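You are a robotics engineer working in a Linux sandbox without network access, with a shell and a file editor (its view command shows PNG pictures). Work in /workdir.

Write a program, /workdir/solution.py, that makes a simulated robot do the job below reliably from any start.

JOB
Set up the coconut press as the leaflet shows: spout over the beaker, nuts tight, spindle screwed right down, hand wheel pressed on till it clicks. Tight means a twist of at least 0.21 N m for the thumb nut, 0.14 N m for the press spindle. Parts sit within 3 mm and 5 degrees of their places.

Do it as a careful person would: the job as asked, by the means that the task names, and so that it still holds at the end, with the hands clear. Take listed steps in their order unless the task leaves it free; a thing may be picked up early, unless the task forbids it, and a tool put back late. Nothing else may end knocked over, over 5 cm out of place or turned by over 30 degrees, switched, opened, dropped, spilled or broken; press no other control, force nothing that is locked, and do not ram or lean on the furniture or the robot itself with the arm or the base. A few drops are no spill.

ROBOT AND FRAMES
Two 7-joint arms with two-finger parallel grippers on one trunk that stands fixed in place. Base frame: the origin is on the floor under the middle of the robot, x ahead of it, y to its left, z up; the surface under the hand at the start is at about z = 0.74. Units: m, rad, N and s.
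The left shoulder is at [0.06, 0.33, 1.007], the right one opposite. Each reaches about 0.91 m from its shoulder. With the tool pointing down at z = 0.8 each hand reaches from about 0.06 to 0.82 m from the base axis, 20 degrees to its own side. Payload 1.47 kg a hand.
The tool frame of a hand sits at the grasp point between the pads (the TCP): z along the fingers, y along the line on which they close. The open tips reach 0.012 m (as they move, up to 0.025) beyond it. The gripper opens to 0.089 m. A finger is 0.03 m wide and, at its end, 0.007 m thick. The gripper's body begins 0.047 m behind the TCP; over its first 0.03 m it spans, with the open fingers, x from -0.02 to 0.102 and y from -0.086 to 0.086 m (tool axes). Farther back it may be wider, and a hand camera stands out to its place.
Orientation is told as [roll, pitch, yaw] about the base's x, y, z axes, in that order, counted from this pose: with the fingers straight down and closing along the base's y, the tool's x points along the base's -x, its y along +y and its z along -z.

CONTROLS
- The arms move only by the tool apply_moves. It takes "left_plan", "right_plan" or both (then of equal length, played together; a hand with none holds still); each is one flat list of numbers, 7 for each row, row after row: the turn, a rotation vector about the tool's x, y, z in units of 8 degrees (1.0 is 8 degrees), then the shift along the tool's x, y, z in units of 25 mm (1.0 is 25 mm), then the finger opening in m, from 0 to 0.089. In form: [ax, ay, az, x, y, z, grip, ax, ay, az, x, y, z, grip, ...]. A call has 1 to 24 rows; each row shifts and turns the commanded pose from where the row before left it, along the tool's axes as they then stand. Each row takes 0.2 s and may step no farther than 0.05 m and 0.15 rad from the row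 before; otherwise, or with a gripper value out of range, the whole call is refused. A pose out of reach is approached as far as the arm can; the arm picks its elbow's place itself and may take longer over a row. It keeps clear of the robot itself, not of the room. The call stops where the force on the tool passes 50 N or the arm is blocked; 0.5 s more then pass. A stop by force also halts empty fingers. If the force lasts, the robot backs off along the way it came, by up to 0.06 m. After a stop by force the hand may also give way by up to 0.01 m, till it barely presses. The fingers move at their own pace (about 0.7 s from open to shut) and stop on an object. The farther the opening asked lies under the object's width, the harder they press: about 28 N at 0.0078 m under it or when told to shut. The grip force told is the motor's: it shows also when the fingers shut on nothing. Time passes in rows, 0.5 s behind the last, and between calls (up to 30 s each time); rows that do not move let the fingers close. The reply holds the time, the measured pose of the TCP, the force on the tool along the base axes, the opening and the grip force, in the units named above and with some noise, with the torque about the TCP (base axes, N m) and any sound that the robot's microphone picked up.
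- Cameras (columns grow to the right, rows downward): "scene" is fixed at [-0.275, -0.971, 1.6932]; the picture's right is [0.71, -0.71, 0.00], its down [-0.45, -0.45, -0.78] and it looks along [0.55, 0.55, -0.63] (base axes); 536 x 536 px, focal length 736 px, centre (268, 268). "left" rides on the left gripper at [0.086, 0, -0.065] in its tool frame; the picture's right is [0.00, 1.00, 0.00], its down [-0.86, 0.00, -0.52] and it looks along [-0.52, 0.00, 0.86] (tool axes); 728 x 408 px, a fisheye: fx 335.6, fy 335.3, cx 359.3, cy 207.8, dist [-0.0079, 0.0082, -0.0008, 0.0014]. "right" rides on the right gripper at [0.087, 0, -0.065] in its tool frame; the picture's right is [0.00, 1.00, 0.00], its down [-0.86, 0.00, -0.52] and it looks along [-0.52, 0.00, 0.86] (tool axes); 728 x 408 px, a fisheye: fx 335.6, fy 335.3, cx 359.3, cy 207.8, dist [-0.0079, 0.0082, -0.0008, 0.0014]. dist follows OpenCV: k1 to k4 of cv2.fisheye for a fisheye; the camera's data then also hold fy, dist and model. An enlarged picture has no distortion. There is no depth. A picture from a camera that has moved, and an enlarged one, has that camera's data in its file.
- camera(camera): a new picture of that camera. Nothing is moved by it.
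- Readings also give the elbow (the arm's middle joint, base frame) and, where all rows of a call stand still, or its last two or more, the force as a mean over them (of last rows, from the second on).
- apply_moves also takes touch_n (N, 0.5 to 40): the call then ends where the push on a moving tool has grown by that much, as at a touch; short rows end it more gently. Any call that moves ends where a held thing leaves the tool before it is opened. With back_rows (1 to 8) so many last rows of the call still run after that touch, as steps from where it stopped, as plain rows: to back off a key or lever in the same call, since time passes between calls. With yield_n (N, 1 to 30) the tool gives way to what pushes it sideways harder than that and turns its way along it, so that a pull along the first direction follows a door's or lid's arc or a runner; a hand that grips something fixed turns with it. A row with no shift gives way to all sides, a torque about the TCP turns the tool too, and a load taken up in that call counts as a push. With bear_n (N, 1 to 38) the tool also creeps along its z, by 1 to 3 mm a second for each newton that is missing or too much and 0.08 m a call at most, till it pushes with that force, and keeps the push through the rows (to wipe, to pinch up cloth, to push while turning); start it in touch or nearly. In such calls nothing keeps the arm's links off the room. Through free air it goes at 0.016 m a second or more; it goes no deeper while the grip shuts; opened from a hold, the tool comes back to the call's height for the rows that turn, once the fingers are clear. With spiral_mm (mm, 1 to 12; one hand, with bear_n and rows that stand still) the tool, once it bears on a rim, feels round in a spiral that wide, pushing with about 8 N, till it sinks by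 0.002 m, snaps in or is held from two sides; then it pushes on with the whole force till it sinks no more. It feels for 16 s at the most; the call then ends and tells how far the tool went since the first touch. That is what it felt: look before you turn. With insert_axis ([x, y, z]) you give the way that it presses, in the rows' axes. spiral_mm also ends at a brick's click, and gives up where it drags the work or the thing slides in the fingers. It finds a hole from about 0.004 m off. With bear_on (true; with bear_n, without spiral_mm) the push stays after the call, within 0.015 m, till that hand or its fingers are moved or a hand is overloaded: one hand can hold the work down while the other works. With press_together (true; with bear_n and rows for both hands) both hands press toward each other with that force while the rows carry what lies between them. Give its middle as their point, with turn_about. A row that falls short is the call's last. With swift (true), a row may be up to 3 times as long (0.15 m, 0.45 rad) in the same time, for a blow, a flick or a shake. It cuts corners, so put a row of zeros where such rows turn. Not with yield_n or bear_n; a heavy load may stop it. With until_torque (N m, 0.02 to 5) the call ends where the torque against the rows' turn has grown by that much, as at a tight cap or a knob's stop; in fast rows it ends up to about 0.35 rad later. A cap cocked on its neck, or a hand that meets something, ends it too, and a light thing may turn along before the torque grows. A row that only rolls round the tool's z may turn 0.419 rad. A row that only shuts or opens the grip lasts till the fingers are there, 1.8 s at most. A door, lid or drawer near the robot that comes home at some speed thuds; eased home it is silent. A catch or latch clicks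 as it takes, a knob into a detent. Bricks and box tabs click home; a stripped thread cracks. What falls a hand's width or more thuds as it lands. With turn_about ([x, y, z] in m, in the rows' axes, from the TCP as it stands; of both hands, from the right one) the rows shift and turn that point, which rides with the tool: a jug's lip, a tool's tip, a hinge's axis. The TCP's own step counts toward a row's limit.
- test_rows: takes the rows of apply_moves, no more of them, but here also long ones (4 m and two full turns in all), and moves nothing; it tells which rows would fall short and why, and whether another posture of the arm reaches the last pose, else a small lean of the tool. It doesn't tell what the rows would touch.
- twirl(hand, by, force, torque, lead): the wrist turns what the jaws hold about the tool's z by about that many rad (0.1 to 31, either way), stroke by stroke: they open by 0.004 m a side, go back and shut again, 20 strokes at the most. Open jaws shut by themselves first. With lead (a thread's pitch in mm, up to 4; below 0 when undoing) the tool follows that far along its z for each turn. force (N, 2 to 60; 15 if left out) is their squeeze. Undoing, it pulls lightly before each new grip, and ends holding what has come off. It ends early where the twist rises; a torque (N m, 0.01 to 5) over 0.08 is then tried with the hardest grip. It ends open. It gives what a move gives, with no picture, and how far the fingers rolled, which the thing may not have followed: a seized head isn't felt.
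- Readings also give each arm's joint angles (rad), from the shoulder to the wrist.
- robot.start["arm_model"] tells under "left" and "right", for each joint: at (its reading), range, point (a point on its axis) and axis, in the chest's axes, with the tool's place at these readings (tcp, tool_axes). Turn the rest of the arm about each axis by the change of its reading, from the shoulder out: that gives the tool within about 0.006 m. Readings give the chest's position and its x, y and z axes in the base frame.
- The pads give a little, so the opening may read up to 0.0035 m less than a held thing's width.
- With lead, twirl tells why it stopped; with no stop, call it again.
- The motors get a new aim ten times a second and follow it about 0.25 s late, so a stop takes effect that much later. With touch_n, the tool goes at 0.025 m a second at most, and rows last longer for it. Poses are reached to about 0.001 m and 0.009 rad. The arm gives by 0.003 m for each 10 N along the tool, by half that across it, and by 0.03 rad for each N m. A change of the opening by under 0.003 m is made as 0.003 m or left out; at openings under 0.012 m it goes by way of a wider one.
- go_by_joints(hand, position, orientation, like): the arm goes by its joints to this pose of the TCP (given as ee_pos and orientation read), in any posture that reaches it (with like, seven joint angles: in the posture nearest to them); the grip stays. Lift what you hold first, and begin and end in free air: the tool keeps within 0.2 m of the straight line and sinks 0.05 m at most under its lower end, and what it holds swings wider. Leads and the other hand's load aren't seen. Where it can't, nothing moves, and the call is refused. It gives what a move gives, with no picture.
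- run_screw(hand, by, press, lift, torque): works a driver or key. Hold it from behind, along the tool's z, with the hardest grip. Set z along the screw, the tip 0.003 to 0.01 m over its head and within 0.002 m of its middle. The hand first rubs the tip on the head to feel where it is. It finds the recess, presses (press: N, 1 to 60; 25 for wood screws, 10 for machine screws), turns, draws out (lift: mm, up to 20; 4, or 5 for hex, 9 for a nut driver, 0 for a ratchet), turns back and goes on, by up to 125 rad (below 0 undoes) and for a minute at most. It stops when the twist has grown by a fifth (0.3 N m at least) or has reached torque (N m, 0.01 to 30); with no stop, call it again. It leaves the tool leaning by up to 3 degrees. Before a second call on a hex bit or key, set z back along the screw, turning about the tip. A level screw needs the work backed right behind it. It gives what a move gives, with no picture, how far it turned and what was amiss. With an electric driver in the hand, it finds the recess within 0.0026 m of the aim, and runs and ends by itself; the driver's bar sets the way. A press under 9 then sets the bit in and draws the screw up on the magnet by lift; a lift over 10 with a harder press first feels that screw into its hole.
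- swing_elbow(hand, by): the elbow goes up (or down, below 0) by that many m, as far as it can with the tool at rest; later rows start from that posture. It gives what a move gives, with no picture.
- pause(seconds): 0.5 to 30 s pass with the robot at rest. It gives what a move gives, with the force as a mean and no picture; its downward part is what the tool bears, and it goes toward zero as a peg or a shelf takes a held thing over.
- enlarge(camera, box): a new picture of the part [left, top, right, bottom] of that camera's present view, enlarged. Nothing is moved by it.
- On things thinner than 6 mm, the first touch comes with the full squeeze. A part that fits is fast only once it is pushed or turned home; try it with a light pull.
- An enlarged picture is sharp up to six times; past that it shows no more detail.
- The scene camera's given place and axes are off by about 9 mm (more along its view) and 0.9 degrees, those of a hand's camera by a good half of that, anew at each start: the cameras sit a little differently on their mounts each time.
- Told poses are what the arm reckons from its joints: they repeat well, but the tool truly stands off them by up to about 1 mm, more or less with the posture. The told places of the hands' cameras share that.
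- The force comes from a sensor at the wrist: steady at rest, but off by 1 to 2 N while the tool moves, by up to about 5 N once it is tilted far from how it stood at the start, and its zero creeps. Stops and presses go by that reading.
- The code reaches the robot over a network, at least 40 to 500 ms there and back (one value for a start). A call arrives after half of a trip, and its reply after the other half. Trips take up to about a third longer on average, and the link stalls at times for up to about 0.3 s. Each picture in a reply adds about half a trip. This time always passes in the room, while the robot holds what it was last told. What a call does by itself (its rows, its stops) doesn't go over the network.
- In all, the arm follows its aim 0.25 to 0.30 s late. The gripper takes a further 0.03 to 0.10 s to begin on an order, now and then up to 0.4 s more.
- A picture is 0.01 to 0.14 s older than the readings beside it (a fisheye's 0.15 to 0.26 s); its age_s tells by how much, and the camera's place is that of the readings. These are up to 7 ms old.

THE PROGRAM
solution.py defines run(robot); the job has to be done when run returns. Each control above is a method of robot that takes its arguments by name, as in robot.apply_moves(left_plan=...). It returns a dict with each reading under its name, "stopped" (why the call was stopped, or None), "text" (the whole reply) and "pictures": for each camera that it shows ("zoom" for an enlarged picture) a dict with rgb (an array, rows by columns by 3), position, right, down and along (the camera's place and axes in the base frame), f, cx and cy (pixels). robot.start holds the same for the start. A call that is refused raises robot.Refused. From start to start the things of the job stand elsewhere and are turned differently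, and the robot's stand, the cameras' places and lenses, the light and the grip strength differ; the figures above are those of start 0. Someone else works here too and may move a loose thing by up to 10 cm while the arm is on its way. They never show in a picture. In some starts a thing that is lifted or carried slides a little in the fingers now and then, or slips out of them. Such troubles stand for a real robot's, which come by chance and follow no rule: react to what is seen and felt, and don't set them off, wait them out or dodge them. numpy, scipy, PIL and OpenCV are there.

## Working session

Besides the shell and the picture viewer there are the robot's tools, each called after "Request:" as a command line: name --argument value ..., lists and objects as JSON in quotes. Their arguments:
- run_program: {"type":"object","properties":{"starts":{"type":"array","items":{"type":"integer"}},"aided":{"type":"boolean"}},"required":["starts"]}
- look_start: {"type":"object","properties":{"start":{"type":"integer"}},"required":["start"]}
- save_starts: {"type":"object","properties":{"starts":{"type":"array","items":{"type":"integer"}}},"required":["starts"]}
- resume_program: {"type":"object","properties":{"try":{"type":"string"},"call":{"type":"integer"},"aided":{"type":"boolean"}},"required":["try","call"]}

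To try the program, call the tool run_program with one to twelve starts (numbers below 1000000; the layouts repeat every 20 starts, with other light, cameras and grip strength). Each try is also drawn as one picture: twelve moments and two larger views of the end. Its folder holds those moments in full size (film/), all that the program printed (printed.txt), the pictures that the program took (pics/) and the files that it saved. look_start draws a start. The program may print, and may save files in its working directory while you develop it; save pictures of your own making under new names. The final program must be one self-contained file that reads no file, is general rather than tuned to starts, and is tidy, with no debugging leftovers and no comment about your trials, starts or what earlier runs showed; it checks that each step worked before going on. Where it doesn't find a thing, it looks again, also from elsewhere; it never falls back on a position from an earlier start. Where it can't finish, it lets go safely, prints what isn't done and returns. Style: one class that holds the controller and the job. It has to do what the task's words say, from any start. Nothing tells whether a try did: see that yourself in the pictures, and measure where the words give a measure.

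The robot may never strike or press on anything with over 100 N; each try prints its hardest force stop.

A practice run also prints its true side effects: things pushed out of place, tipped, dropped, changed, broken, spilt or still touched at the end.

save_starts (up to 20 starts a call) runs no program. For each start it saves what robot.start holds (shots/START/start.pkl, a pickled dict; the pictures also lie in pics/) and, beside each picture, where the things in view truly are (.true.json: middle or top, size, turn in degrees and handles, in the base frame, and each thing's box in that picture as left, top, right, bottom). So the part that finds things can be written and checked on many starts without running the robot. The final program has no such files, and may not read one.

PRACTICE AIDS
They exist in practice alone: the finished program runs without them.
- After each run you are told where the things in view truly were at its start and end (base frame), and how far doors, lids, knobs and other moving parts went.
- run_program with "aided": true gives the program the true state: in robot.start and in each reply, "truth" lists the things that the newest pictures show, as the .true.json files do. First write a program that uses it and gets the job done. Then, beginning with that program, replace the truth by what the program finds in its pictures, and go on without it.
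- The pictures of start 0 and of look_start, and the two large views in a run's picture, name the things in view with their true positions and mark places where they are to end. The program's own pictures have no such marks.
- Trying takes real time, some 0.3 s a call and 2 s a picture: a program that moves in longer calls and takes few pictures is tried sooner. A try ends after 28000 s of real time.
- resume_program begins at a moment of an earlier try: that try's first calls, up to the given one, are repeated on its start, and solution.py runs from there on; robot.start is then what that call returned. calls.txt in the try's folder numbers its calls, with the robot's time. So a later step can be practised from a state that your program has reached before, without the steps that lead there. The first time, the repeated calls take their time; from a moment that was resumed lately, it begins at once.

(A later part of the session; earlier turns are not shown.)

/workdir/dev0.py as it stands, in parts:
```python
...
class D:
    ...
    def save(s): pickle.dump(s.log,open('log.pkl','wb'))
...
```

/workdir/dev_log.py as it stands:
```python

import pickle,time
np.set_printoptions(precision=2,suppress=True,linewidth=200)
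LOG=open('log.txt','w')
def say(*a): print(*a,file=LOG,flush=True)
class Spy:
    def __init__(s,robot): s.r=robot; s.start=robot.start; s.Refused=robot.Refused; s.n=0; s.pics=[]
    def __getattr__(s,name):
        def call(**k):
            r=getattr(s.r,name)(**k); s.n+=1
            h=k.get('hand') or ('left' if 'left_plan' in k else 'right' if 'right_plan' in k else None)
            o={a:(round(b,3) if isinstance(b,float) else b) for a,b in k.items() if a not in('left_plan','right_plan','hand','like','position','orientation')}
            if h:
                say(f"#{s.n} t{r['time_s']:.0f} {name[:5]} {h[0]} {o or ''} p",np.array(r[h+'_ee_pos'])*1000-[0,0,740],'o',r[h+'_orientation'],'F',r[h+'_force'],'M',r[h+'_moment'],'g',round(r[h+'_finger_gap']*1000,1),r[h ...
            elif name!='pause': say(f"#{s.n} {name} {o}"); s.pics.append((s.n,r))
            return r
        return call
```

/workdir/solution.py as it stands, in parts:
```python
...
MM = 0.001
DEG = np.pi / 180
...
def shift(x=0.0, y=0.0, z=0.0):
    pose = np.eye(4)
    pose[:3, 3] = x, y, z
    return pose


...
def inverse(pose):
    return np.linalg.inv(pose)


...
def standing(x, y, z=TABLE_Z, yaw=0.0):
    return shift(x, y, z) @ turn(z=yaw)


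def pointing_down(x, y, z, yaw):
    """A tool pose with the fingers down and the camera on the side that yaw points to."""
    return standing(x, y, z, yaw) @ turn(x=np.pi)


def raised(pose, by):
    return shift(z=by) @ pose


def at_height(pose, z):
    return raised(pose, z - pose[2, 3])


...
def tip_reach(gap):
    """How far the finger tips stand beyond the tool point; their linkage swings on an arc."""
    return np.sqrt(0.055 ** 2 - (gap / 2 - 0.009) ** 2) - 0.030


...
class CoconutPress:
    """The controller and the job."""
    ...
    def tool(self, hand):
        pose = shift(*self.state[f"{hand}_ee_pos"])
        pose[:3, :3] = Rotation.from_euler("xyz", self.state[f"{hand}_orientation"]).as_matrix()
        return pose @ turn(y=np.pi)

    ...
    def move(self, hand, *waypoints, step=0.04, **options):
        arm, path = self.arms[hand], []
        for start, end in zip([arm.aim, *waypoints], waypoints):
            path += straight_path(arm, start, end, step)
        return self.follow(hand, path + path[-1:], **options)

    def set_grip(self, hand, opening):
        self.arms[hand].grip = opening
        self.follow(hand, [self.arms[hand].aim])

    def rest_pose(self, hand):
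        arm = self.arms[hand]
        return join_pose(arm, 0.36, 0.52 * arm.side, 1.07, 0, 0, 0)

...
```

Request:
run_program --starts '[1]' --aided true

```text
start 1: the program ran to its end; ended at 195 s after 113 calls; force stops 0; side effects: none; picture: runs/010_start1/film.png
truly, at the start (base frame, m): coconut press base middle [0.497, 0.034, 0.838], turned -84.0 degrees; milk beaker middle [0.295, 0.129, 0.76], turned 32.0 degrees; spout pan middle [0.477, 0.237, 0.753], turned -70.0 degrees; press basket middle [0.525, 0.417, 0.771], turned -145.0 degrees; grated coconut cake middle [0.326, 0.392, 0.768], turned -93.0 degrees; pressing plate middle [0.302, -0.145, 0.759], turned 150.0 degrees; cross bar middle [0.548, -0.291, 0.75], turned 60.0 degrees; thumb nut middle [0.332, -0.252, 0.748], turned -173.0 degrees; thumb nut middle [0.307, -0.437, 0.748], turned 38.0 degrees; press spindle middle [0.33, -0.021, 0.752], turned -116.0 degrees; hand wheel middle [0.394, -0.33, 0.756], turned -144.0 degrees; spindle holder middle [0.425, -0.21, 0.755], turned -90.0 degrees; leaflet middle [0.736, -0.035, 0.873], turned -91.0 degrees
truly, at the end (base frame, m): coconut press base middle [0.497, 0.034, 0.838], turned -84.0 degrees; milk beaker middle [0.435, 0.028, 0.775], turned 38.0 degrees; spout pan middle [0.514, 0.035, 0.819], turned -83.0 degrees; press basket middle [0.529, 0.037, 0.841], turned -159.0 degrees; grated coconut cake middle [0.326, 0.392, 0.768], turned -93.0 degrees; pressing plate middle [0.528, 0.038, 0.829], turned 156.0 degrees; cross bar middle [0.529, 0.037, 0.912], turned 96.0 degrees; thumb nut middle [0.332, -0.252, 0.748], turned -173.0 degrees; thumb nut middle [0.307, -0.437, 0.748], turned 38.0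 degrees; press spindle middle [0.33, -0.021, 0.752], turned -116.0 degrees; hand wheel middle [0.394, -0.33, 0.756], turned -144.0 degrees; leaflet middle [0.736, -0.035, 0.873], turned -91.0 degrees; coconut dish middle [0.326, 0.392, 0.745], turned -93.0 degrees; spindle holder middle [0.425, -0.21, 0.755], turned -90.0 degrees
```

```bash
cd /workdir && grep -v "enlarge" runs/010_start1/log.txt | sed 's/stopped in row \([0-9]*\) ([a-z]* hand): the force on the tool changed by as much as was asked[^}]*/touch \1/; s/.size.: [^]]*], //' | cut -c1-200 | awk '/=====|hold|truth|goal|touch/ {print; n=1; next} n>0 {print; n--}'
```

```text
===== beaker
#5 t16 apply l  p [292.2 128.2  99.5] o [0.0, 0.002, 3.133] F [-0.1, 0.2, 0.3] M [-0.03, 0.0, 0.01] g 74.7 0.1 
#6 t19 apply l {'touch_n': 6} p [295.  129.3  38.1] o [-0.001, -0.002, -3.14] F [0.3, 0.0, 0.2] M [0.01, 0.03, 0.01] g 74.7 0.0 
#7 t20 apply l  p [295.1 129.3  38.2] o [-0.001, -0.002, -3.14] F [0.3, 0.1, 0.4] M [0.01, 0.05, 0.01] g 49.6 18.8 
hold [-0.02  0.34 38.2 ]
#8 t22 apply l  p [294.7 129.2  98.2] o [-0.001, -0.002, -3.14] F [0.0, 0.0, -0.2] M [0.02, -0.01, 0.0] g 49.6 18.6 
   truth {'name': 'milk beaker', 'centre': [0.295, 0.13, 0.821], 'yaw': 32.0, 'tilt': 0, 'foot_top_z': [0.8, 0.841]}
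#11 t26 apply l  p [435.8  27.5 289.9] o [-0.002, 0.002, -3.035] F [0.2, 0.0, -0.3] M [-0.01, 0.05, 0.01] g 49.6 19.2 
   truth {'name': 'milk beaker', 'centre': [0.434, 0.028, 0.799], 'yaw': 38.0, 'tilt': 0, 'foot_top_z': [0.779, 0.82]}
goal [434.67  27.45  52.2 ]
#15 t32 apply l {'touch_n': 4} p [434.7  27.2  53.1] o [-0.002, 0.002, -3.033] F [0.0, 0.0, 0.6] M [-0.03, 0.0, 0.0] g 49.6 18.4 {'stopped': "touch 8}
   truth {'name': 'milk beaker', 'centre': [0.435, 0.028, 0.776], 'yaw': 38.0, 'tilt': 0, 'foot_top_z': [0.755, 0.796]}
#18 t35 apply l  p [434.7  27.2  53.1] o [-0.003, 0.002, -3.033] F [0.0, 0.1, 0.1] M [-0.01, 0.0, 0.01] g 74.7 0.1 
   truth {'name': 'milk beaker', 'centre': [0.435, 0.028, 0.775], 'yaw': 38.0, 'tilt': 0, 'foot_top_z': [0.755, 0.796]}
#22 t40 apply l  p [435.3  27.6 290.1] o [0.005, 0.0, -3.037] F [0.3, -0.3, 0.4] M [0.04, 0.04, 0.0] g 74.7 0.1 
===== pan
#23 t45 apply l  p [542.4 260.8  91.9] o [0.004, -0.002, 1.92] F [0.2, 0.1, 0.0] M [-0.01, 0.04, -0.01] g 25.2 0.0 
#24 t48 apply l {'touch_n': 6} p [542.2 260.1  32.9] o [0.004, -0.002, 1.92] F [0.1, 0.3, 0.3] M [-0.04, 0.03, 0.0] g 25.2 0.0 
#25 t50 apply l  p [542.3 260.1  33. ] o [0.002, -0.002, 1.922] F [0.0, 0.3, 0.2] M [-0.03, -0.01, 0.02] g 4.4 26.4 
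hold [-0.68 54.2  33.11]
#26 t51 apply l  p [542.9 260.7  92.9] o [0.0, -0.001, 1.922] F [0.1, -0.2, -1.8] M [0.08, -0.06, -0.01] g 4.4 26.6 
   truth {'name': 'spout pan', 'centre': [0.479, 0.237, 0.812], 'yaw': -69.0, 'tilt': 0, 'foot_top_z': [0.799, 0.826]}
#29 t56 apply l  p [582.   42.4 289.4] o [-0.003, -0.002, 1.675] F [-0.1, 0.0, -1.9] M [0.01, -0.12, 0.0] g 4.4 26.3 
   truth {'name': 'spout pan', 'centre': [0.514, 0.035, 0.844], 'yaw': -83.0, 'tilt': 0, 'foot_top_z': [0.83, 0.858]}
goal [582.2   42.27  99.11]
#33 t62 apply l {'touch_n': 4} p [582.   42.2  98.8] o [0.002, 0.001, 1.674] F [0.2, 0.0, 0.3] M [0.08, -0.05, 0.0] g 4.4 26.3 {'stopped': "touch 8}
   truth {'name': 'spout pan', 'centre': [0.514, 0.035, 0.819], 'yaw': -83.0, 'tilt': 0, 'foot_top_z': [0.806, 0.832]}
#36 t65 apply l  p [582.   42.3  98.9] o [0.002, 0.001, 1.675] F [0.2, -0.1, 0.2] M [0.01, 0.02, 0.0] g 24.8 0.0 
   truth {'name': 'spout pan', 'centre': [0.514, 0.035, 0.819], 'yaw': -83.0, 'tilt': 0, 'foot_top_z': [0.806, 0.832]}
#40 t70 apply l  p [582.4  41.7 290. ] o [0.0, 0.001, 1.675] F [-0.1, 0.0, 0.2] M [0.0, -0.01, -0.01] g 24.8 0.0 
===== basket
#41 t74 apply l  p [563.  430.8 122. ] o [-0.002, 0.0, 1.92] F [0.1, 0.2, -0.1] M [-0.02, 0.01, 0.0] g 24.8 0.0 
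#42 t77 apply l {'touch_n': 6} p [563.9 430.8  61.8] o [-0.002, 0.0, 1.92] F [0.1, 0.0, 0.3] M [0.01, 0.01, 0.0] g 24.8 0.0 
#43 t79 apply l  p [564.  430.9  61.8] o [0.0, 0.0, 1.922] F [0.7, 0.0, 0.3] M [0.03, 0.06, 0.0] g 5.6 27.3 
hold [-0.37 41.4  61.8 ]
#44 t80 apply l  p [563.8 431.2 121.7] o [-0.003, 0.0, 1.92] F [0.3, 0.2, -1.7] M [-0.01, -0.03, 0.01] g 5.6 27.2 
   truth {'name': 'press basket', 'centre': [0.526, 0.418, 0.83], 'yaw': -146.0, 'tilt': 0, 'foot_top_z': [0.799, 0.862]}
#47 t86 apply l  p [569.4  40.8 289.8] o [0.0, -0.002, 1.676] F [0.0, 0.0, -1.9] M [0.0, -0.06, 0.0] g 5.6 27.2 
   truth {'name': 'press basket', 'centre': [0.529, 0.038, 0.866], 'yaw': -160.0, 'tilt': 0, 'foot_top_z': [0.835, 0.897]}
goal [569.24  41.23 131.8 ]
#51 t92 apply l {'touch_n': 4} p [569.7  40.6 131.7] o [0.002, -0.002, 1.676] F [0.1, 0.0, -1.7] M [0.01, -0.06, 0.0] g 5.6 27.1 {'stopped': "touch 8}
   truth {'name': 'press basket', 'centre': [0.53, 0.037, 0.841], 'yaw': -160.0, 'tilt': 0, 'foot_top_z': [0.81, 0.872]}
#54 t94 apply l  p [570.2  40.5 131.7] o [0.002, 0.0, 1.676] F [0.1, 0.0, 0.3] M [0.01, 0.02, 0.0] g 24.8 0.1 
   truth {'name': 'press basket', 'centre': [0.53, 0.037, 0.841], 'yaw': -160.0, 'tilt': 0, 'foot_top_z': [0.81, 0.872]}
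#58 t99 apply l  p [569.1  41.2 289.7] o [0.002, 0.0, 1.676] F [0.2, -0.2, -0.1] M [0.03, 0.04, -0.01] g 24.8 0.0 
===== cake
#59 t104 apply l  p [325.5 392.7 121.8] o [-0.003, 0.004, 2.355] F [0.3, 0.2, 0.2] M [-0.03, 0.04, 0.0] g 74.4 0.1 
#60 t107 apply l {'touch_n': 6} p [326.2 392.2  61.6] o [-0.003, 0.004, 2.355] F [0.2, -0.2, 0.1] M [0.03, 0.02, -0.01] g 74.4 0.0 
#61 t108 apply l  p [326.2 392.2  61.6] o [-0.003, 0.004, 2.355] F [0.1, -0.1, 0.2] M [0.04, 0.01, -0.01] g 54.4 0.1 
hold [-0.23  0.46 57.6 ]
#62 t110 apply l  p [326.3 392.6 121.2] o [-0.002, 0.002, 2.355] F [0.1, -0.1, -0.5] M [0.03, 0.02, 0.0] g 54.4 0.1 
   truth {'name': 'grated coconut cake', 'centre': [0.326, 0.392, 0.768], 'yaw': -93.0, 'tilt': 0, 'foot_top_z': [0.744, 0.792]}
#65 t116 apply l  p [528.3  37.2 290.3] o [-0.002, 0.002, 2.459] F [0.4, -0.1, 0.4] M [0.01, 0.04, 0.0] g 54.4 0.1 
   truth {'name': 'grated coconut cake', 'centre': [0.326, 0.392, 0.768], 'yaw': -93.0, 'tilt': 0, 'foot_top_z': [0.744, 0.792]}
goal [528.31  37.13 127.6 ]
#69 t123 apply l {'touch_n': 2} p [529.2  37.6 146.1] o [0.0, 0.002, 2.459] F [-0.2, -0.1, 0.5] M [0.02, 0.0, -0.01] g 54.4 0.2 {'stopped': "touch 15}
   truth {'name': 'grated coconut cake', 'centre': [0.326, 0.392, 0.768], 'yaw': -93.0, 'tilt': 0, 'foot_top_z': [0.744, 0.792]}
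#72 t125 apply l  p [528.2  37.2 146.2] o [-0.002, 0.003, 2.459] F [0.5, 0.1, 0.1] M [0.02, 0.03, -0.01] g 58.5 0.1 
   truth {'name': 'grated coconut cake', 'centre': [0.326, 0.392, 0.768], 'yaw': -93.0, 'tilt': 0, 'foot_top_z': [0.744, 0.792]}
#76 t130 apply l  p [528.4  37.4 290.1] o [0.002, 0.0, 2.461] F [0.4, -0.2, -0.3] M [0.02, 0.08, -0.01] g 58.5 0.0 
===== plate
#78 t138 apply r  p [ 300.3 -145.   103.3] o [0.005, 0.0, 2.36] F [-0.2, 0.0, 0.2] M [0.01, -0.04, 0.01] g 50.0 0.0 
#79 t141 apply r {'touch_n': 6} p [ 303.4 -145.2   42.6] o [-0.003, 0.0, 2.358] F [-0.3, 0.2, 0.0] M [-0.02, -0.06, 0.01] g 50.0 0.0 
#80 t143 apply r  p [ 303.  -145.3   42.4] o [-0.001, 0.002, 2.358] F [0.0, 0.4, 0.0] M [-0.05, -0.04, 0.01] g 23.3 27.4 
hold [-1.    0.54 42.4 ]
#81 t145 apply r  p [ 301.8 -144.8  103.5] o [0.003, 0.0, 2.356] F [-0.3, 0.0, -1.0] M [0.01, -0.06, 0.01] g 23.3 27.3 
   truth {'name': 'pressing plate', 'centre': [0.301, -0.144, 0.82], 'yaw': 150.0, 'tilt': 0, 'foot_top_z': [0.801, 0.839]}
#84 t150 apply r  p [530.5  36.4 289.4] o [-0.002, -0.002, 2.457] F [-0.4, 0.2, -0.7] M [-0.02, -0.07, 0.01] g 23.3 27.8 
   truth {'name': 'pressing plate', 'centre': [0.528, 0.037, 0.902], 'yaw': 156.0, 'tilt': 0, 'foot_top_z': [0.883, 0.922]}
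goal [528.91  36.64 160.4 ]
#88 t155 apply r {'touch_n': 4} p [528.7  36.7 157.9] o [-0.002, -0.003, 2.457] F [-0.3, 0.1, -1.2] M [0.0, -0.05, 0.03] g 23.3 27.4 
   truth {'name': 'pressing plate', 'centre': [0.528, 0.038, 0.875], 'yaw': 156.0, 'tilt': 0, 'foot_top_z': [0.856, 0.894]}
#91 t158 apply r  p [528.8  36.8 158.2] o [-0.002, -0.003, 2.457] F [-0.2, 0.0, 0.2] M [0.02, -0.03, 0.02] g 34.4 0.0 
   truth {'name': 'pressing plate', 'centre': [0.528, 0.038, 0.829], 'yaw': 156.0, 'tilt': 0, 'foot_top_z': [0.81, 0.848]}
#95 t163 apply r  p [528.8  37.  290.1] o [-0.002, -0.003, 2.457] F [-0.2, 0.1, -0.1] M [0.0, -0.04, 0.01] g 34.4 0.1 
===== bar
#96 t168 apply r  p [ 549.5 -291.1   87.8] o [0.0, 0.002, -2.094] F [-0.1, -0.1, 0.1] M [0.02, -0.03, 0.01] g 54.4 0.0 
#97 t172 apply r {'touch_n': 6} p [ 548.2 -291.4   27.9] o [0.002, 0.002, -2.094] F [-0.1, 0.0, 0.2] M [0.01, -0.01, 0.01] g 54.4 0.1 
#98 t173 apply r  p [ 548.  -291.2   28. ] o [0.0, 0.002, -2.094] F [-0.3, 0.5, 0.1] M [-0.02, 0.07, -0.03] g 31.8 28.2 
hold [ 0.12 -0.1  28.  ]
#99 t174 apply r  p [ 548.2 -291.8   87.9] o [0.0, 0.002, -2.094] F [-0.4, -0.2, -2.5] M [0.03, -0.07, 0.01] g 31.8 27.9 
   truth {'name': 'cross bar', 'centre': [0.549, -0.292, 0.81], 'yaw': 60.0, 'tilt': 0, 'foot_top_z': [0.799, 0.821]}
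#102 t180 apply r  p [528.   37.4 289.7] o [-0.002, 0.003, -1.464] F [0.0, -0.2, -2.7] M [0.04, -0.02, 0.01] g 31.8 28.3 
   truth {'name': 'cross bar', 'centre': [0.529, 0.036, 0.978], 'yaw': 96.0, 'tilt': 0, 'foot_top_z': [0.968, 0.989]}
goal [528.14  37.16 190.  ]
#106 t187 apply r {'touch_n': 4} p [528.6  37.2 194.1] o [0.002, 0.002, -1.466] F [-0.1, 0.0, -2.3] M [0.04, -0.02, 0.02] g 31.8 27.6 {'stopped': "touch 19}
   truth {'name': 'cross bar', 'centre': [0.529, 0.037, 0.913], 'yaw': 96.0, 'tilt': 0, 'foot_top_z': [0.902, 0.923]}
#109 t190 apply r  p [528.6  37.4 194.3] o [0.002, 0.002, -1.466] F [0.0, 0.0, 0.2] M [0.0, -0.01, 0.01] g 54.8 0.1 
   truth {'name': 'cross bar', 'centre': [0.529, 0.037, 0.912], 'yaw': 96.0, 'tilt': 0, 'foot_top_z': [0.902, 0.923]}
#113 t194 apply r  p [527.7  37.3 289.7] o [0.002, 0.002, -1.466] F [0.1, 0.1, 0.2] M [0.0, 0.02, 0.01] g 54.8 0.1 
```

```bash
cd /workdir && ls runs/010_start1/pics | head -50; cat > mont.py <<'EOF'
import sys
from PIL import Image
# usage: mont.py size cols files...
size=int(sys.argv[1]); n=int(sys.argv[2]); fs=sys.argv[3:]
ims=[Image.open(f).convert('RGB') for f in fs]
ims=[i.resize((size,size*i.height//i.width),Image.LANCZOS) for i in ims]
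w=max(i.width for i in ims); h=max(i.height for i in ims)
W=Image.new('RGB',(w*n,h*((len(ims)+n-1)//n)))
for i,m in enumerate(ims): W.paste(m,(w*(i%n),h*(i//n)))
W.save('/workdir/m.png')
EOF
python3 mont.py 250 6 $(ls runs/010_start1/pics/*zoom*.png)
```

```text
000_left.json
000_left.png
000_right.json
000_right.png
000_scene.json
000_scene.png
013_zoom.json
013_zoom.png
018_zoom.json
018_zoom.png
022_zoom.json
022_zoom.png
027_zoom.json
027_zoom.png
036_zoom.json
036_zoom.png
041_zoom.json
041_zoom.png
045_zoom.json
045_zoom.png
049_zoom.json
049_zoom.png
058_zoom.json
058_zoom.png
063_zoom.json
063_zoom.png
067_zoom.json
067_zoom.png
072_zoom.json
072_zoom.png
081_zoom.json
081_zoom.png
086_zoom.json
086_zoom.png
090_zoom.json
090_zoom.png
094_zoom.json
094_zoom.png
104_zoom.json
104_zoom.png
109_zoom.json
109_zoom.png
112_zoom.json
112_zoom.png
117_zoom.json
117_zoom.png
125_zoom.json
125_zoom.png
130_zoom.json
130_zoom.png
```

View /workdir/m.png

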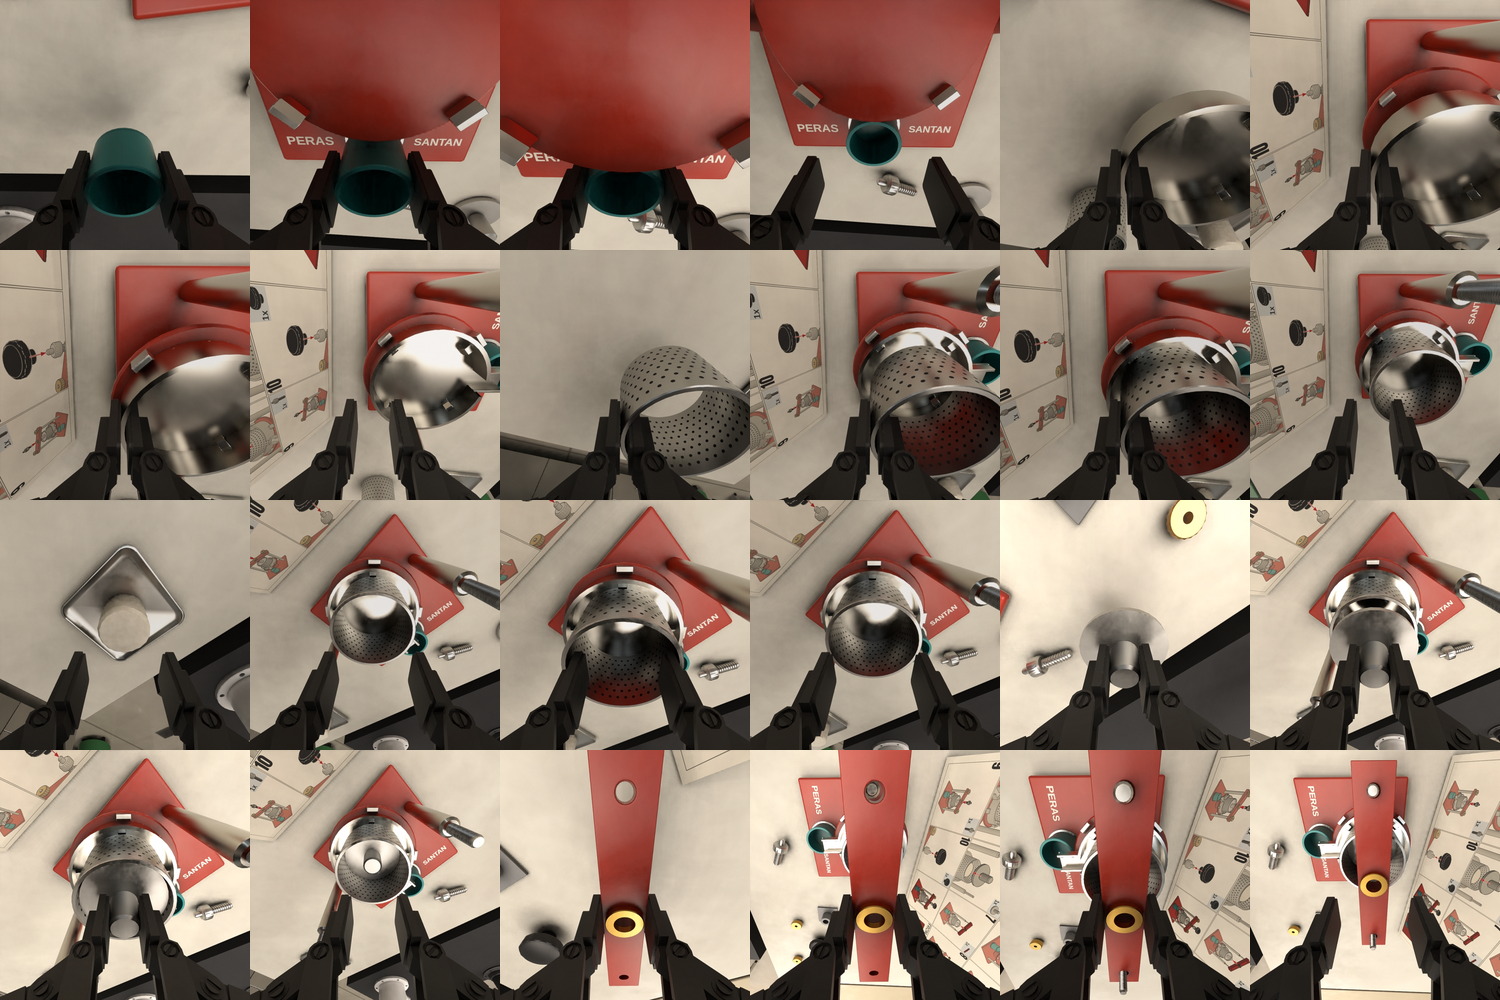

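```bash
cd /workdir && sed -n '58,63p' runs/010_start1/calls.txt | cut -c1-150; cat > short.sh <<'EOF'
#!/bin/bash
sed 's/stopped in row \([0-9]*\) ([a-z]* hand): the force on the tool changed by as much as was asked[^}]*/touch \1/; s/.size.: [^]]*], //' "$@" | grep -v " enlarge "
EOF
chmod +x short.sh
cat > dev_x2.py <<'EOF'
def run(robot):
    st=robot.start; say(list(st))
    if 'arm_model' not in st or 'left' not in st.get('pictures',{}):
        s0=pickle.load(open('/workdir/shots/1/start.pkl','rb')); robot.start={**s0,**{k:v for k,v in st.items() if k!='pictures'}}
    robot=Spy(robot); j=CoconutPress(robot); h='left'
    B=standing(.497,.034,yaw=-84*DEG)@shift(y=.0313)
    def pic(h,name):
        j.state=robot.pause(seconds=.5); r=robot.enlarge(camera=h,box=[160,0,568,408])
        for t in r['truth']:
            if name in t['name']: say('   truth',t)
    for g in (53.8,53.3,52.8,52.3,51.8,51,50):
        j.set_grip(h,.06); j.set_grip(h,g*MM)
        if j.state[h+'_finger_force']>3: break
    P=j.arms[h].aim
    j.move(h,raised(P,.06),step=.02); pic(h,'cake')
    Q=shift(.0015,0)@B@pointing_down(0,0,.128,45*DEG)
    j.move(h,at_height(P,1.03),at_height(Q,1.03)); j.move(h,raised(Q,.07)); pic(h,'cake')
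    j.move(h,raised(Q,-.002),step=.004,touch_n=2); pic(h,'cake')
    j.set_grip(h,j.arms[h].grip+.003); pic(h,'cake')
    j.move(h,raised(Q,.07),step=.01); pic(h,'cake')
EOF
cat src/*.py dev_log.py dev_x2.py > solution.py
```

```text
58 99.3 s apply_moves
59 104.1 s apply_moves
60 107.4 s apply_moves
61 108.5 s apply_moves
62 110.2 s apply_moves
63 111.4 s pause
```

Request:
resume_program --try "010_start1" --call 60 --aided true

```text
start 1: the program ran to its end; ended at 147 s after 30 calls; force stops 0; side effects: press cake is still touched; press basket is still touched; picture: runs/011_start1/film.png
truly, at the start (base frame, m): coconut press base middle [0.497, 0.034, 0.838], turned -84.0 degrees; milk beaker middle [0.295, 0.129, 0.76], turned 32.0 degrees; spout pan middle [0.477, 0.237, 0.753], turned -70.0 degrees; press basket middle [0.525, 0.417, 0.771], turned -145.0 degrees; grated coconut cake middle [0.326, 0.392, 0.768], turned -93.0 degrees; pressing plate middle [0.302, -0.145, 0.759], turned 150.0 degrees; cross bar middle [0.548, -0.291, 0.75], turned 60.0 degrees; thumb nut middle [0.332, -0.252, 0.748], turned -173.0 degrees; thumb nut middle [0.307, -0.437, 0.748], turned 38.0 degrees; press spindle middle [0.33, -0.021, 0.752], turned -116.0 degrees; hand wheel middle [0.394, -0.33, 0.756], turned -144.0 degrees; spindle holder middle [0.425, -0.21, 0.755], turned -90.0 degrees; leaflet middle [0.736, -0.035, 0.873], turned -91.0 degrees
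truly, at the end (base frame, m): coconut press base middle [0.497, 0.034, 0.838], turned -84.0 degrees; milk beaker middle [0.435, 0.028, 0.775], turned 38.0 degrees; spout pan middle [0.514, 0.035, 0.819], turned -83.0 degrees; press basket middle [0.53, 0.037, 0.912], turned -160.0 degrees; grated coconut cake middle [0.529, 0.038, 0.905], turned -90.0 degrees; pressing plate middle [0.302, -0.145, 0.759], turned 150.0 degrees; cross bar middle [0.548, -0.291, 0.75], turned 60.0 degrees; thumb nut middle [0.332, -0.252, 0.748], turned -173.0 degrees; thumb nut middle [0.307, -0.437, 0.748], turned 38.0 degrees; press spindle middle [0.33, -0.021, 0.752], turned -116.0 degrees; hand wheel middle [0.394, -0.33, 0.756], turned -144.0 degrees; leaflet middle [0.736, -0.035, 0.873], turned -91.0 degrees; spindle holder middle [0.425, -0.21, 0.755], turned -90.0 degrees
```

```bash
cd /workdir && ./short.sh runs/011*/log.txt | cut -c1-400
```

```text
['stopped', 'text', 'time_s', 'left_ee_pos', 'left_orientation', 'left_force', 'left_moment', 'left_finger_gap', 'left_finger_force', 'left_joint angles', 'left_elbow', 'right_ee_pos', 'right_orientation', 'right_force', 'right_moment', 'right_finger_gap', 'right_finger_force', 'right_joint angles', 'right_elbow', "left joints allow a turn about the tool's z of", 'chest position', 'chest axes', 't
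#1 t108 apply l  p [326.4 392.2  61.4] o [-0.004, 0.004, 2.354] F [0.3, -0.2, 0.1] M [0.03, 0.04, 0.0] g 59.6 0.0 
#2 t110 apply l  p [326.4 392.2  61.4] o [-0.004, 0.004, 2.354] F [0.4, -0.1, 0.3] M [0.03, 0.04, 0.0] g 54.0 0.1 
#3 t111 apply l  p [326.4 392.2  61.4] o [-0.004, 0.004, 2.354] F [0.2, -0.2, 0.3] M [0.04, 0.02, -0.01] g 59.6 0.1 
#4 t112 apply l  p [326.5 392.2  61.5] o [-0.004, 0.004, 2.354] F [0.1, -0.1, 0.7] M [0.03, 0.05, 0.0] g 54.0 0.8 
#5 t113 apply l  p [326.5 392.2  61.4] o [-0.004, 0.004, 2.354] F [0.1, -0.2, 0.1] M [0.03, 0.01, 0.0] g 59.9 0.1 
#6 t115 apply l  p [326.5 392.1  61.7] o [-0.004, 0.004, 2.354] F [0.3, 0.0, 0.1] M [0.0, 0.05, 0.0] g 54.8 0.1 {'stopped': 'stopped in row 1 (left hand): the held thing left the tool; the commanded pose is now the measured one', 'stopped in row 1 (left hand)': 'the held thing left the tool; the commanded pose is now the measured one'}
#7 t116 apply l  p [326.5 392.1  61.7] o [-0.004, 0.004, 2.354] F [0.3, 0.0, 0.1] M [-0.01, 0.06, 0.0] g 59.9 0.0 
#8 t117 apply l  p [326.5 392.2  61.8] o [-0.004, 0.004, 2.354] F [0.2, -0.1, 0.3] M [0.0, 0.07, 0.0] g 52.2 1.1 
#9 t118 apply l  p [326.6 392.2  61.8] o [-0.004, 0.004, 2.354] F [0.2, 0.0, 0.0] M [0.0, 0.05, 0.0] g 59.9 0.0 
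#10 t119 apply l  p [326.5 392.2  62.1] o [-0.004, 0.004, 2.354] F [0.3, 0.0, 0.7] M [-0.01, 0.07, -0.01] g 51.1 1.1 
#11 t121 apply l  p [326.5 392.2  62.1] o [-0.004, 0.004, 2.354] F [0.4, 0.0, 0.0] M [0.0, 0.07, 0.0] g 59.9 0.0 
#12 t122 apply l  p [326.5 392.2  62.2] o [-0.004, 0.004, 2.354] F [0.2, 0.0, 0.6] M [0.0, 0.06, 0.01] g 51.4 1.0 
#13 t123 apply l  p [326.6 391.9  61.2] o [-0.004, 0.004, 2.354] F [0.2, -0.2, 0.1] M [0.03, 0.03, -0.01] g 60.3 0.1 
#14 t124 apply l  p [326.7 391.9  61.5] o [-0.004, 0.004, 2.354] F [0.2, -0.1, -0.1] M [0.02, 0.04, 0.0] g 50.0 3.3 
#15 t126 apply l  p [326.  391.8 122.1] o [-0.005, 0.004, 2.354] F [0.3, -0.1, -1.2] M [0.03, 0.04, 0.0] g 49.2 1.2 
   truth {'name': 'grated coconut cake', 'centre': [0.326, 0.392, 0.828], 'yaw': -96.0, 'tilt': 0, 'foot_top_z': [0.804, 0.852]}
#18 t132 apply l  p [530.3  37.2 289.4] o [0.0, -0.002, 2.464] F [-0.2, 0.0, -1.0] M [0.01, -0.03, 0.0] g 49.2 0.8 
#19 t133 apply l  p [529.6  37.5 197. ] o [0.0, -0.002, 2.464] F [0.1, -0.1, -1.0] M [0.02, 0.03, 0.0] g 49.2 0.9 
   truth {'name': 'grated coconut cake', 'centre': [0.529, 0.038, 0.904], 'yaw': -90.0, 'tilt': 0, 'foot_top_z': [0.88, 0.928]}
#22 t139 apply l {'touch_n': 2} p [529.5  37.6 127.1] o [0.0, -0.002, 2.464] F [0.2, -0.2, 0.2] M [0.02, 0.02, -0.01] g 49.6 2.0 {'stopped': "touch 19}
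   truth {'name': 'grated coconut cake', 'centre': [0.529, 0.038, 0.834], 'yaw': -90.0, 'tilt': 0, 'foot_top_z': [0.81, 0.858]}
#25 t142 apply l  p [529.6  37.6 127.2] o [0.0, -0.002, 2.464] F [0.0, -0.1, 0.1] M [0.0, 0.02, 0.0] g 50.3 0.0 
   truth {'name': 'grated coconut cake', 'centre': [0.529, 0.038, 0.834], 'yaw': -90.0, 'tilt': 0, 'foot_top_z': [0.81, 0.858]}
#28 t146 apply l  p [529.8  37.2 197.9] o [0.0, -0.002, 2.464] F [0.1, -0.3, -2.6] M [0.05, 0.0, 0.0] g 50.7 0.1 
   truth {'name': 'grated coconut cake', 'centre': [0.529, 0.038, 0.905], 'yaw': -90.0, 'tilt': 0, 'foot_top_z': [0.881, 0.929]}
```

```bash
cd /workdir && cat >> dev_log.py <<'EOF'
def resumed(robot,k=1):
    st=robot.start
    s0=pickle.load(open(f'/workdir/shots/{k}/start.pkl','rb')); robot.start={**s0,**{k:v for k,v in st.items() if k!='pictures'}}
    robot=Spy(robot); j=CoconutPress(robot)
    def pic(h,*names,box=[160,0,568,408]):
        j.state=robot.pause(seconds=.5); r=robot.enlarge(camera=h,box=box)
        for t in r['truth']:
            if any(n in t['name'] for n in names): say('   truth',t)
    return robot,j,pic
EOF
cat > dev_x2.py <<'EOF'
def run(robot):
    robot,j,pic=resumed(robot); h='left'
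    for g in (52,48.5,45,41.5,38):
        j.set_grip(h,g*MM); j.set_grip(h,g*MM)
    j.set_grip(h,.07)
    j.move(h,raised(j.arms[h].aim,.04),step=.02); pic(h,'cake')
EOF
cat src/*.py dev_log.py dev_x2.py > solution.py
```

```text
(no output)
```

Request:
resume_program --try "010_start1" --call 60 --aided true

```text
start 1: the program ran to its end; ended at 123 s after 14 calls; force stops 0; side effects: press cake broken; picture: runs/012_start1/film.png
truly, at the start (base frame, m): coconut press base middle [0.497, 0.034, 0.838], turned -84.0 degrees; milk beaker middle [0.295, 0.129, 0.76], turned 32.0 degrees; spout pan middle [0.477, 0.237, 0.753], turned -70.0 degrees; press basket middle [0.525, 0.417, 0.771], turned -145.0 degrees; grated coconut cake middle [0.326, 0.392, 0.768], turned -93.0 degrees; pressing plate middle [0.302, -0.145, 0.759], turned 150.0 degrees; cross bar middle [0.548, -0.291, 0.75], turned 60.0 degrees; thumb nut middle [0.332, -0.252, 0.748], turned -173.0 degrees; thumb nut middle [0.307, -0.437, 0.748], turned 38.0 degrees; press spindle middle [0.33, -0.021, 0.752], turned -116.0 degrees; hand wheel middle [0.394, -0.33, 0.756], turned -144.0 degrees; spindle holder middle [0.425, -0.21, 0.755], turned -90.0 degrees; leaflet middle [0.736, -0.035, 0.873], turned -91.0 degrees
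truly, at the end (base frame, m): coconut press base middle [0.497, 0.034, 0.838], turned -84.0 degrees; milk beaker middle [0.435, 0.028, 0.775], turned 38.0 degrees; spout pan middle [0.514, 0.035, 0.819], turned -83.0 degrees; press basket middle [0.53, 0.037, 0.841], turned -160.0 degrees; grated coconut cake middle [0.326, 0.392, 0.768], turned -94.0 degrees; pressing plate middle [0.302, -0.145, 0.759], turned 150.0 degrees; cross bar middle [0.548, -0.291, 0.75], turned 60.0 degrees; thumb nut middle [0.332, -0.252, 0.748], turned -173.0 degrees; thumb nut middle [0.307, -0.437, 0.748], turned 38.0 degrees; press spindle middle [0.33, -0.021, 0.752], turned -116.0 degrees; hand wheel middle [0.394, -0.33, 0.756], turned -144.0 degrees; coconut dish middle [0.326, 0.392, 0.745], turned -93.0 degrees
```

```bash
cd /workdir && ./short.sh runs/012*/log.txt | cut -c1-200
```

```text
#1 t108 apply l  p [326.4 392.2  61.6] o [-0.004, 0.004, 2.354] F [-0.1, -0.2, 0.9] M [0.05, 0.0, -0.02] g 52.2 1.6 
#2 t109 apply l  p [326.4 392.2  61.6] o [-0.004, 0.004, 2.354] F [0.2, -0.1, 0.9] M [0.02, 0.02, -0.01] g 52.2 0.6 
#3 t111 apply l  p [326.4 392.2  61.9] o [-0.004, 0.004, 2.354] F [0.0, -0.3, 1.3] M [0.02, 0.03, -0.02] g 48.8 2.1 
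#4 t112 apply l  p [326.4 392.2  61.9] o [-0.004, 0.004, 2.354] F [0.1, -0.2, 1.2] M [0.02, 0.03, -0.01] g 48.8 2.0 
#5 t114 apply l  p [326.6 392.2  61.8] o [-0.004, 0.004, 2.354] F [-0.3, 0.0, 2.5] M [0.03, 0.05, 0.02] g 46.2 4.1 
#6 t115 apply l  p [326.6 392.2  61.8] o [-0.004, 0.004, 2.354] F [-0.3, -0.2, 2.6] M [0.06, 0.0, 0.0] g 46.2 3.6 
#7 t116 apply l  p [326.5 392.1  62.2] o [-0.002, 0.004, 2.353] F [0.3, -0.3, 0.8] M [0.02, 0.06, -0.01] g 43.3 7.7 
#8 t117 apply l  p [326.5 392.   62.2] o [-0.004, 0.004, 2.354] F [-0.1, -0.4, 1.4] M [0.02, 0.06, -0.01] g 43.3 7.5 
#9 t118 apply l  p [326.6 392.1  62.4] o [-0.002, 0.002, 2.354] F [-1.0, -0.4, 3.9] M [0.01, 0.1, -0.04] g 40.3 9.7 
#10 t119 apply l  p [326.7 392.1  62.4] o [-0.002, 0.004, 2.354] F [-0.3, -0.3, 3.4] M [-0.02, 0.1, 0.0] g 40.3 9.0 
#11 t120 apply l  p [326.5 391.9  61.6] o [-0.002, 0.004, 2.354] F [0.1, 0.0, -0.1] M [-0.01, 0.02, 0.0] g 69.9 0.1 
#12 t122 apply l  p [326.4 392.3 101.2] o [-0.002, 0.004, 2.354] F [0.1, 0.2, -0.4] M [-0.02, 0.01, 0.01] g 69.9 0.2 
   truth {'name': 'grated coconut cake', 'centre': [0.326, 0.392, 0.768], 'yaw': -94.0, 'tilt': 0, 'foot_top_z': [0.744, 0.792]}
```

```bash
cd /workdir && cat > dev_x2.py <<'EOF'
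def run(robot):
    robot,j,pic=resumed(robot); h='left'
    B=standing(.497,.034,yaw=-84*DEG)@shift(y=.0313)
    j.arms[h].grip=.075
    P=raised(j.arms[h].aim,-.003); j.move(h,P)
    j.set_grip(h,.048)
    j.move(h,raised(P,.06),step=.02); pic(h,'cake')
    Q=shift(.001,0)@B@pointing_down(0,0,.125+.0225,45*DEG)
    j.move(h,at_height(P,1.03),at_height(Q,1.03)); j.move(h,raised(Q,.05)); pic(h,'cake')
    j.move(h,Q,step=.004,touch_n=2); pic(h,'cake')
    j.set_grip(h,.056); pic(h,'cake','basket')
    j.move(h,raised(Q,.03),step=.005); pic(h,'cake','basket')
    j.move(h,at_height(Q,1.03))
    def transfer(h,name,A,Bp,tips,width,opening,grip,ox=0,oy=0,yaw=0,touch=4,release=None):
        say('=====',name)
        G=pointing_down(ox,oy,tips+tip_reach(width),yaw)
        P=A@G; Q=Bp@G
        j.arms[h].grip=opening
        j.move(h,at_height(j.arms[h].aim,1.03),at_height(P,1.03),raised(P,.03))
        j.move(h,P,step=.01,touch_n=6)
        j.set_grip(h,grip)
        hold=inverse(j.tool(h))@A; say('hold',hold[:3,3]*1000)
        hold[1,3]=inverse(G)[1,3]; hold[:3,:3]=inverse(G)[:3,:3]
        Q=Bp@inverse(hold)
        j.move(h,raised(P,.06),step=.02); pic(h,name)
        j.move(h,at_height(P,1.03),at_height(Q,1.03))
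        j.move(h,raised(Q,.05 if name in('nut','bar') else .025)); pic(h,name); say('goal',Q[:3,3]*1000-[0,0,740])
        j.move(h,raised(Q,-.004),step=.003,touch_n=touch); pic(h,name,'cake')
        if name=='nut': return
        j.set_grip(h,release or opening)
        j.move(h,raised(Q,.05),step=.01); pic(h,name,'cake')
        j.move(h,at_height(Q,1.03))
    j.move('left',j.rest_pose('left'))
    transfer('right','plate',standing(.302,-.145,yaw=-45*DEG),B@standing(0,0,.118,45*DEG),.018,.024,.05,.016,release=.035,touch=1.5)
    transfer('right','bar',standing(.548,-.291,yaw=60*DEG),B@standing(0,0,.162,np.pi),.003,.032,.055,.02)
    transfer('right','nut',standing(.332,-.252,yaw=0),B@standing(.082,0,.178,np.pi/2),.004,.030,.055,.02)
EOF
cat src/*.py dev_log.py dev_x2.py > solution.py
```

```text
(no output)
```

Request:
resume_program --try "010_start1" --call 60 --aided true

```text
start 1: the program ran to its end; ended at 221 s after 69 calls; force stops 0; side effects: press nut0 is still touched; picture: runs/013_start1/film.png
truly, at the start (base frame, m): coconut press base middle [0.497, 0.034, 0.838], turned -84.0 degrees; milk beaker middle [0.295, 0.129, 0.76], turned 32.0 degrees; spout pan middle [0.477, 0.237, 0.753], turned -70.0 degrees; press basket middle [0.525, 0.417, 0.771], turned -145.0 degrees; grated coconut cake middle [0.326, 0.392, 0.768], turned -93.0 degrees; pressing plate middle [0.302, -0.145, 0.759], turned 150.0 degrees; cross bar middle [0.548, -0.291, 0.75], turned 60.0 degrees; thumb nut middle [0.332, -0.252, 0.748], turned -173.0 degrees; thumb nut middle [0.307, -0.437, 0.748], turned 38.0 degrees; press spindle middle [0.33, -0.021, 0.752], turned -116.0 degrees; hand wheel middle [0.394, -0.33, 0.756], turned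 -144.0 degrees; spindle holder middle [0.425, -0.21, 0.755], turned -90.0 degrees; leaflet middle [0.736, -0.035, 0.873], turned -91.0 degrees
truly, at the end (base frame, m): coconut press base middle [0.497, 0.034, 0.838], turned -84.0 degrees; milk beaker middle [0.435, 0.028, 0.775], turned 38.0 degrees; spout pan middle [0.514, 0.035, 0.819], turned -83.0 degrees; press basket middle [0.529, 0.038, 0.841], turned -160.0 degrees; grated coconut cake middle [0.527, 0.04, 0.834], turned -90.0 degrees; pressing plate middle [0.53, 0.038, 0.877], turned 156.0 degrees; cross bar middle [0.529, 0.036, 0.912], turned 96.0 degrees; thumb nut middle [0.537, -0.045, 0.933], turned -165.0 degrees; thumb nut middle [0.307, -0.437, 0.748], turned 38.0 degrees; press spindle middle [0.33, -0.021, 0.752], turned -116.0 degrees; hand wheel middle [0.394, -0.33, 0.756], turned -144.0 degrees; leaflet middle [0.736, -0.035, 0.873], turned -91.0 degrees; spindle holder middle [0.425, -0.21, 0.755], turned -90.0 degrees; coconut dish middle [0.326, 0.392, 0.745], turned -93.0 degrees
```

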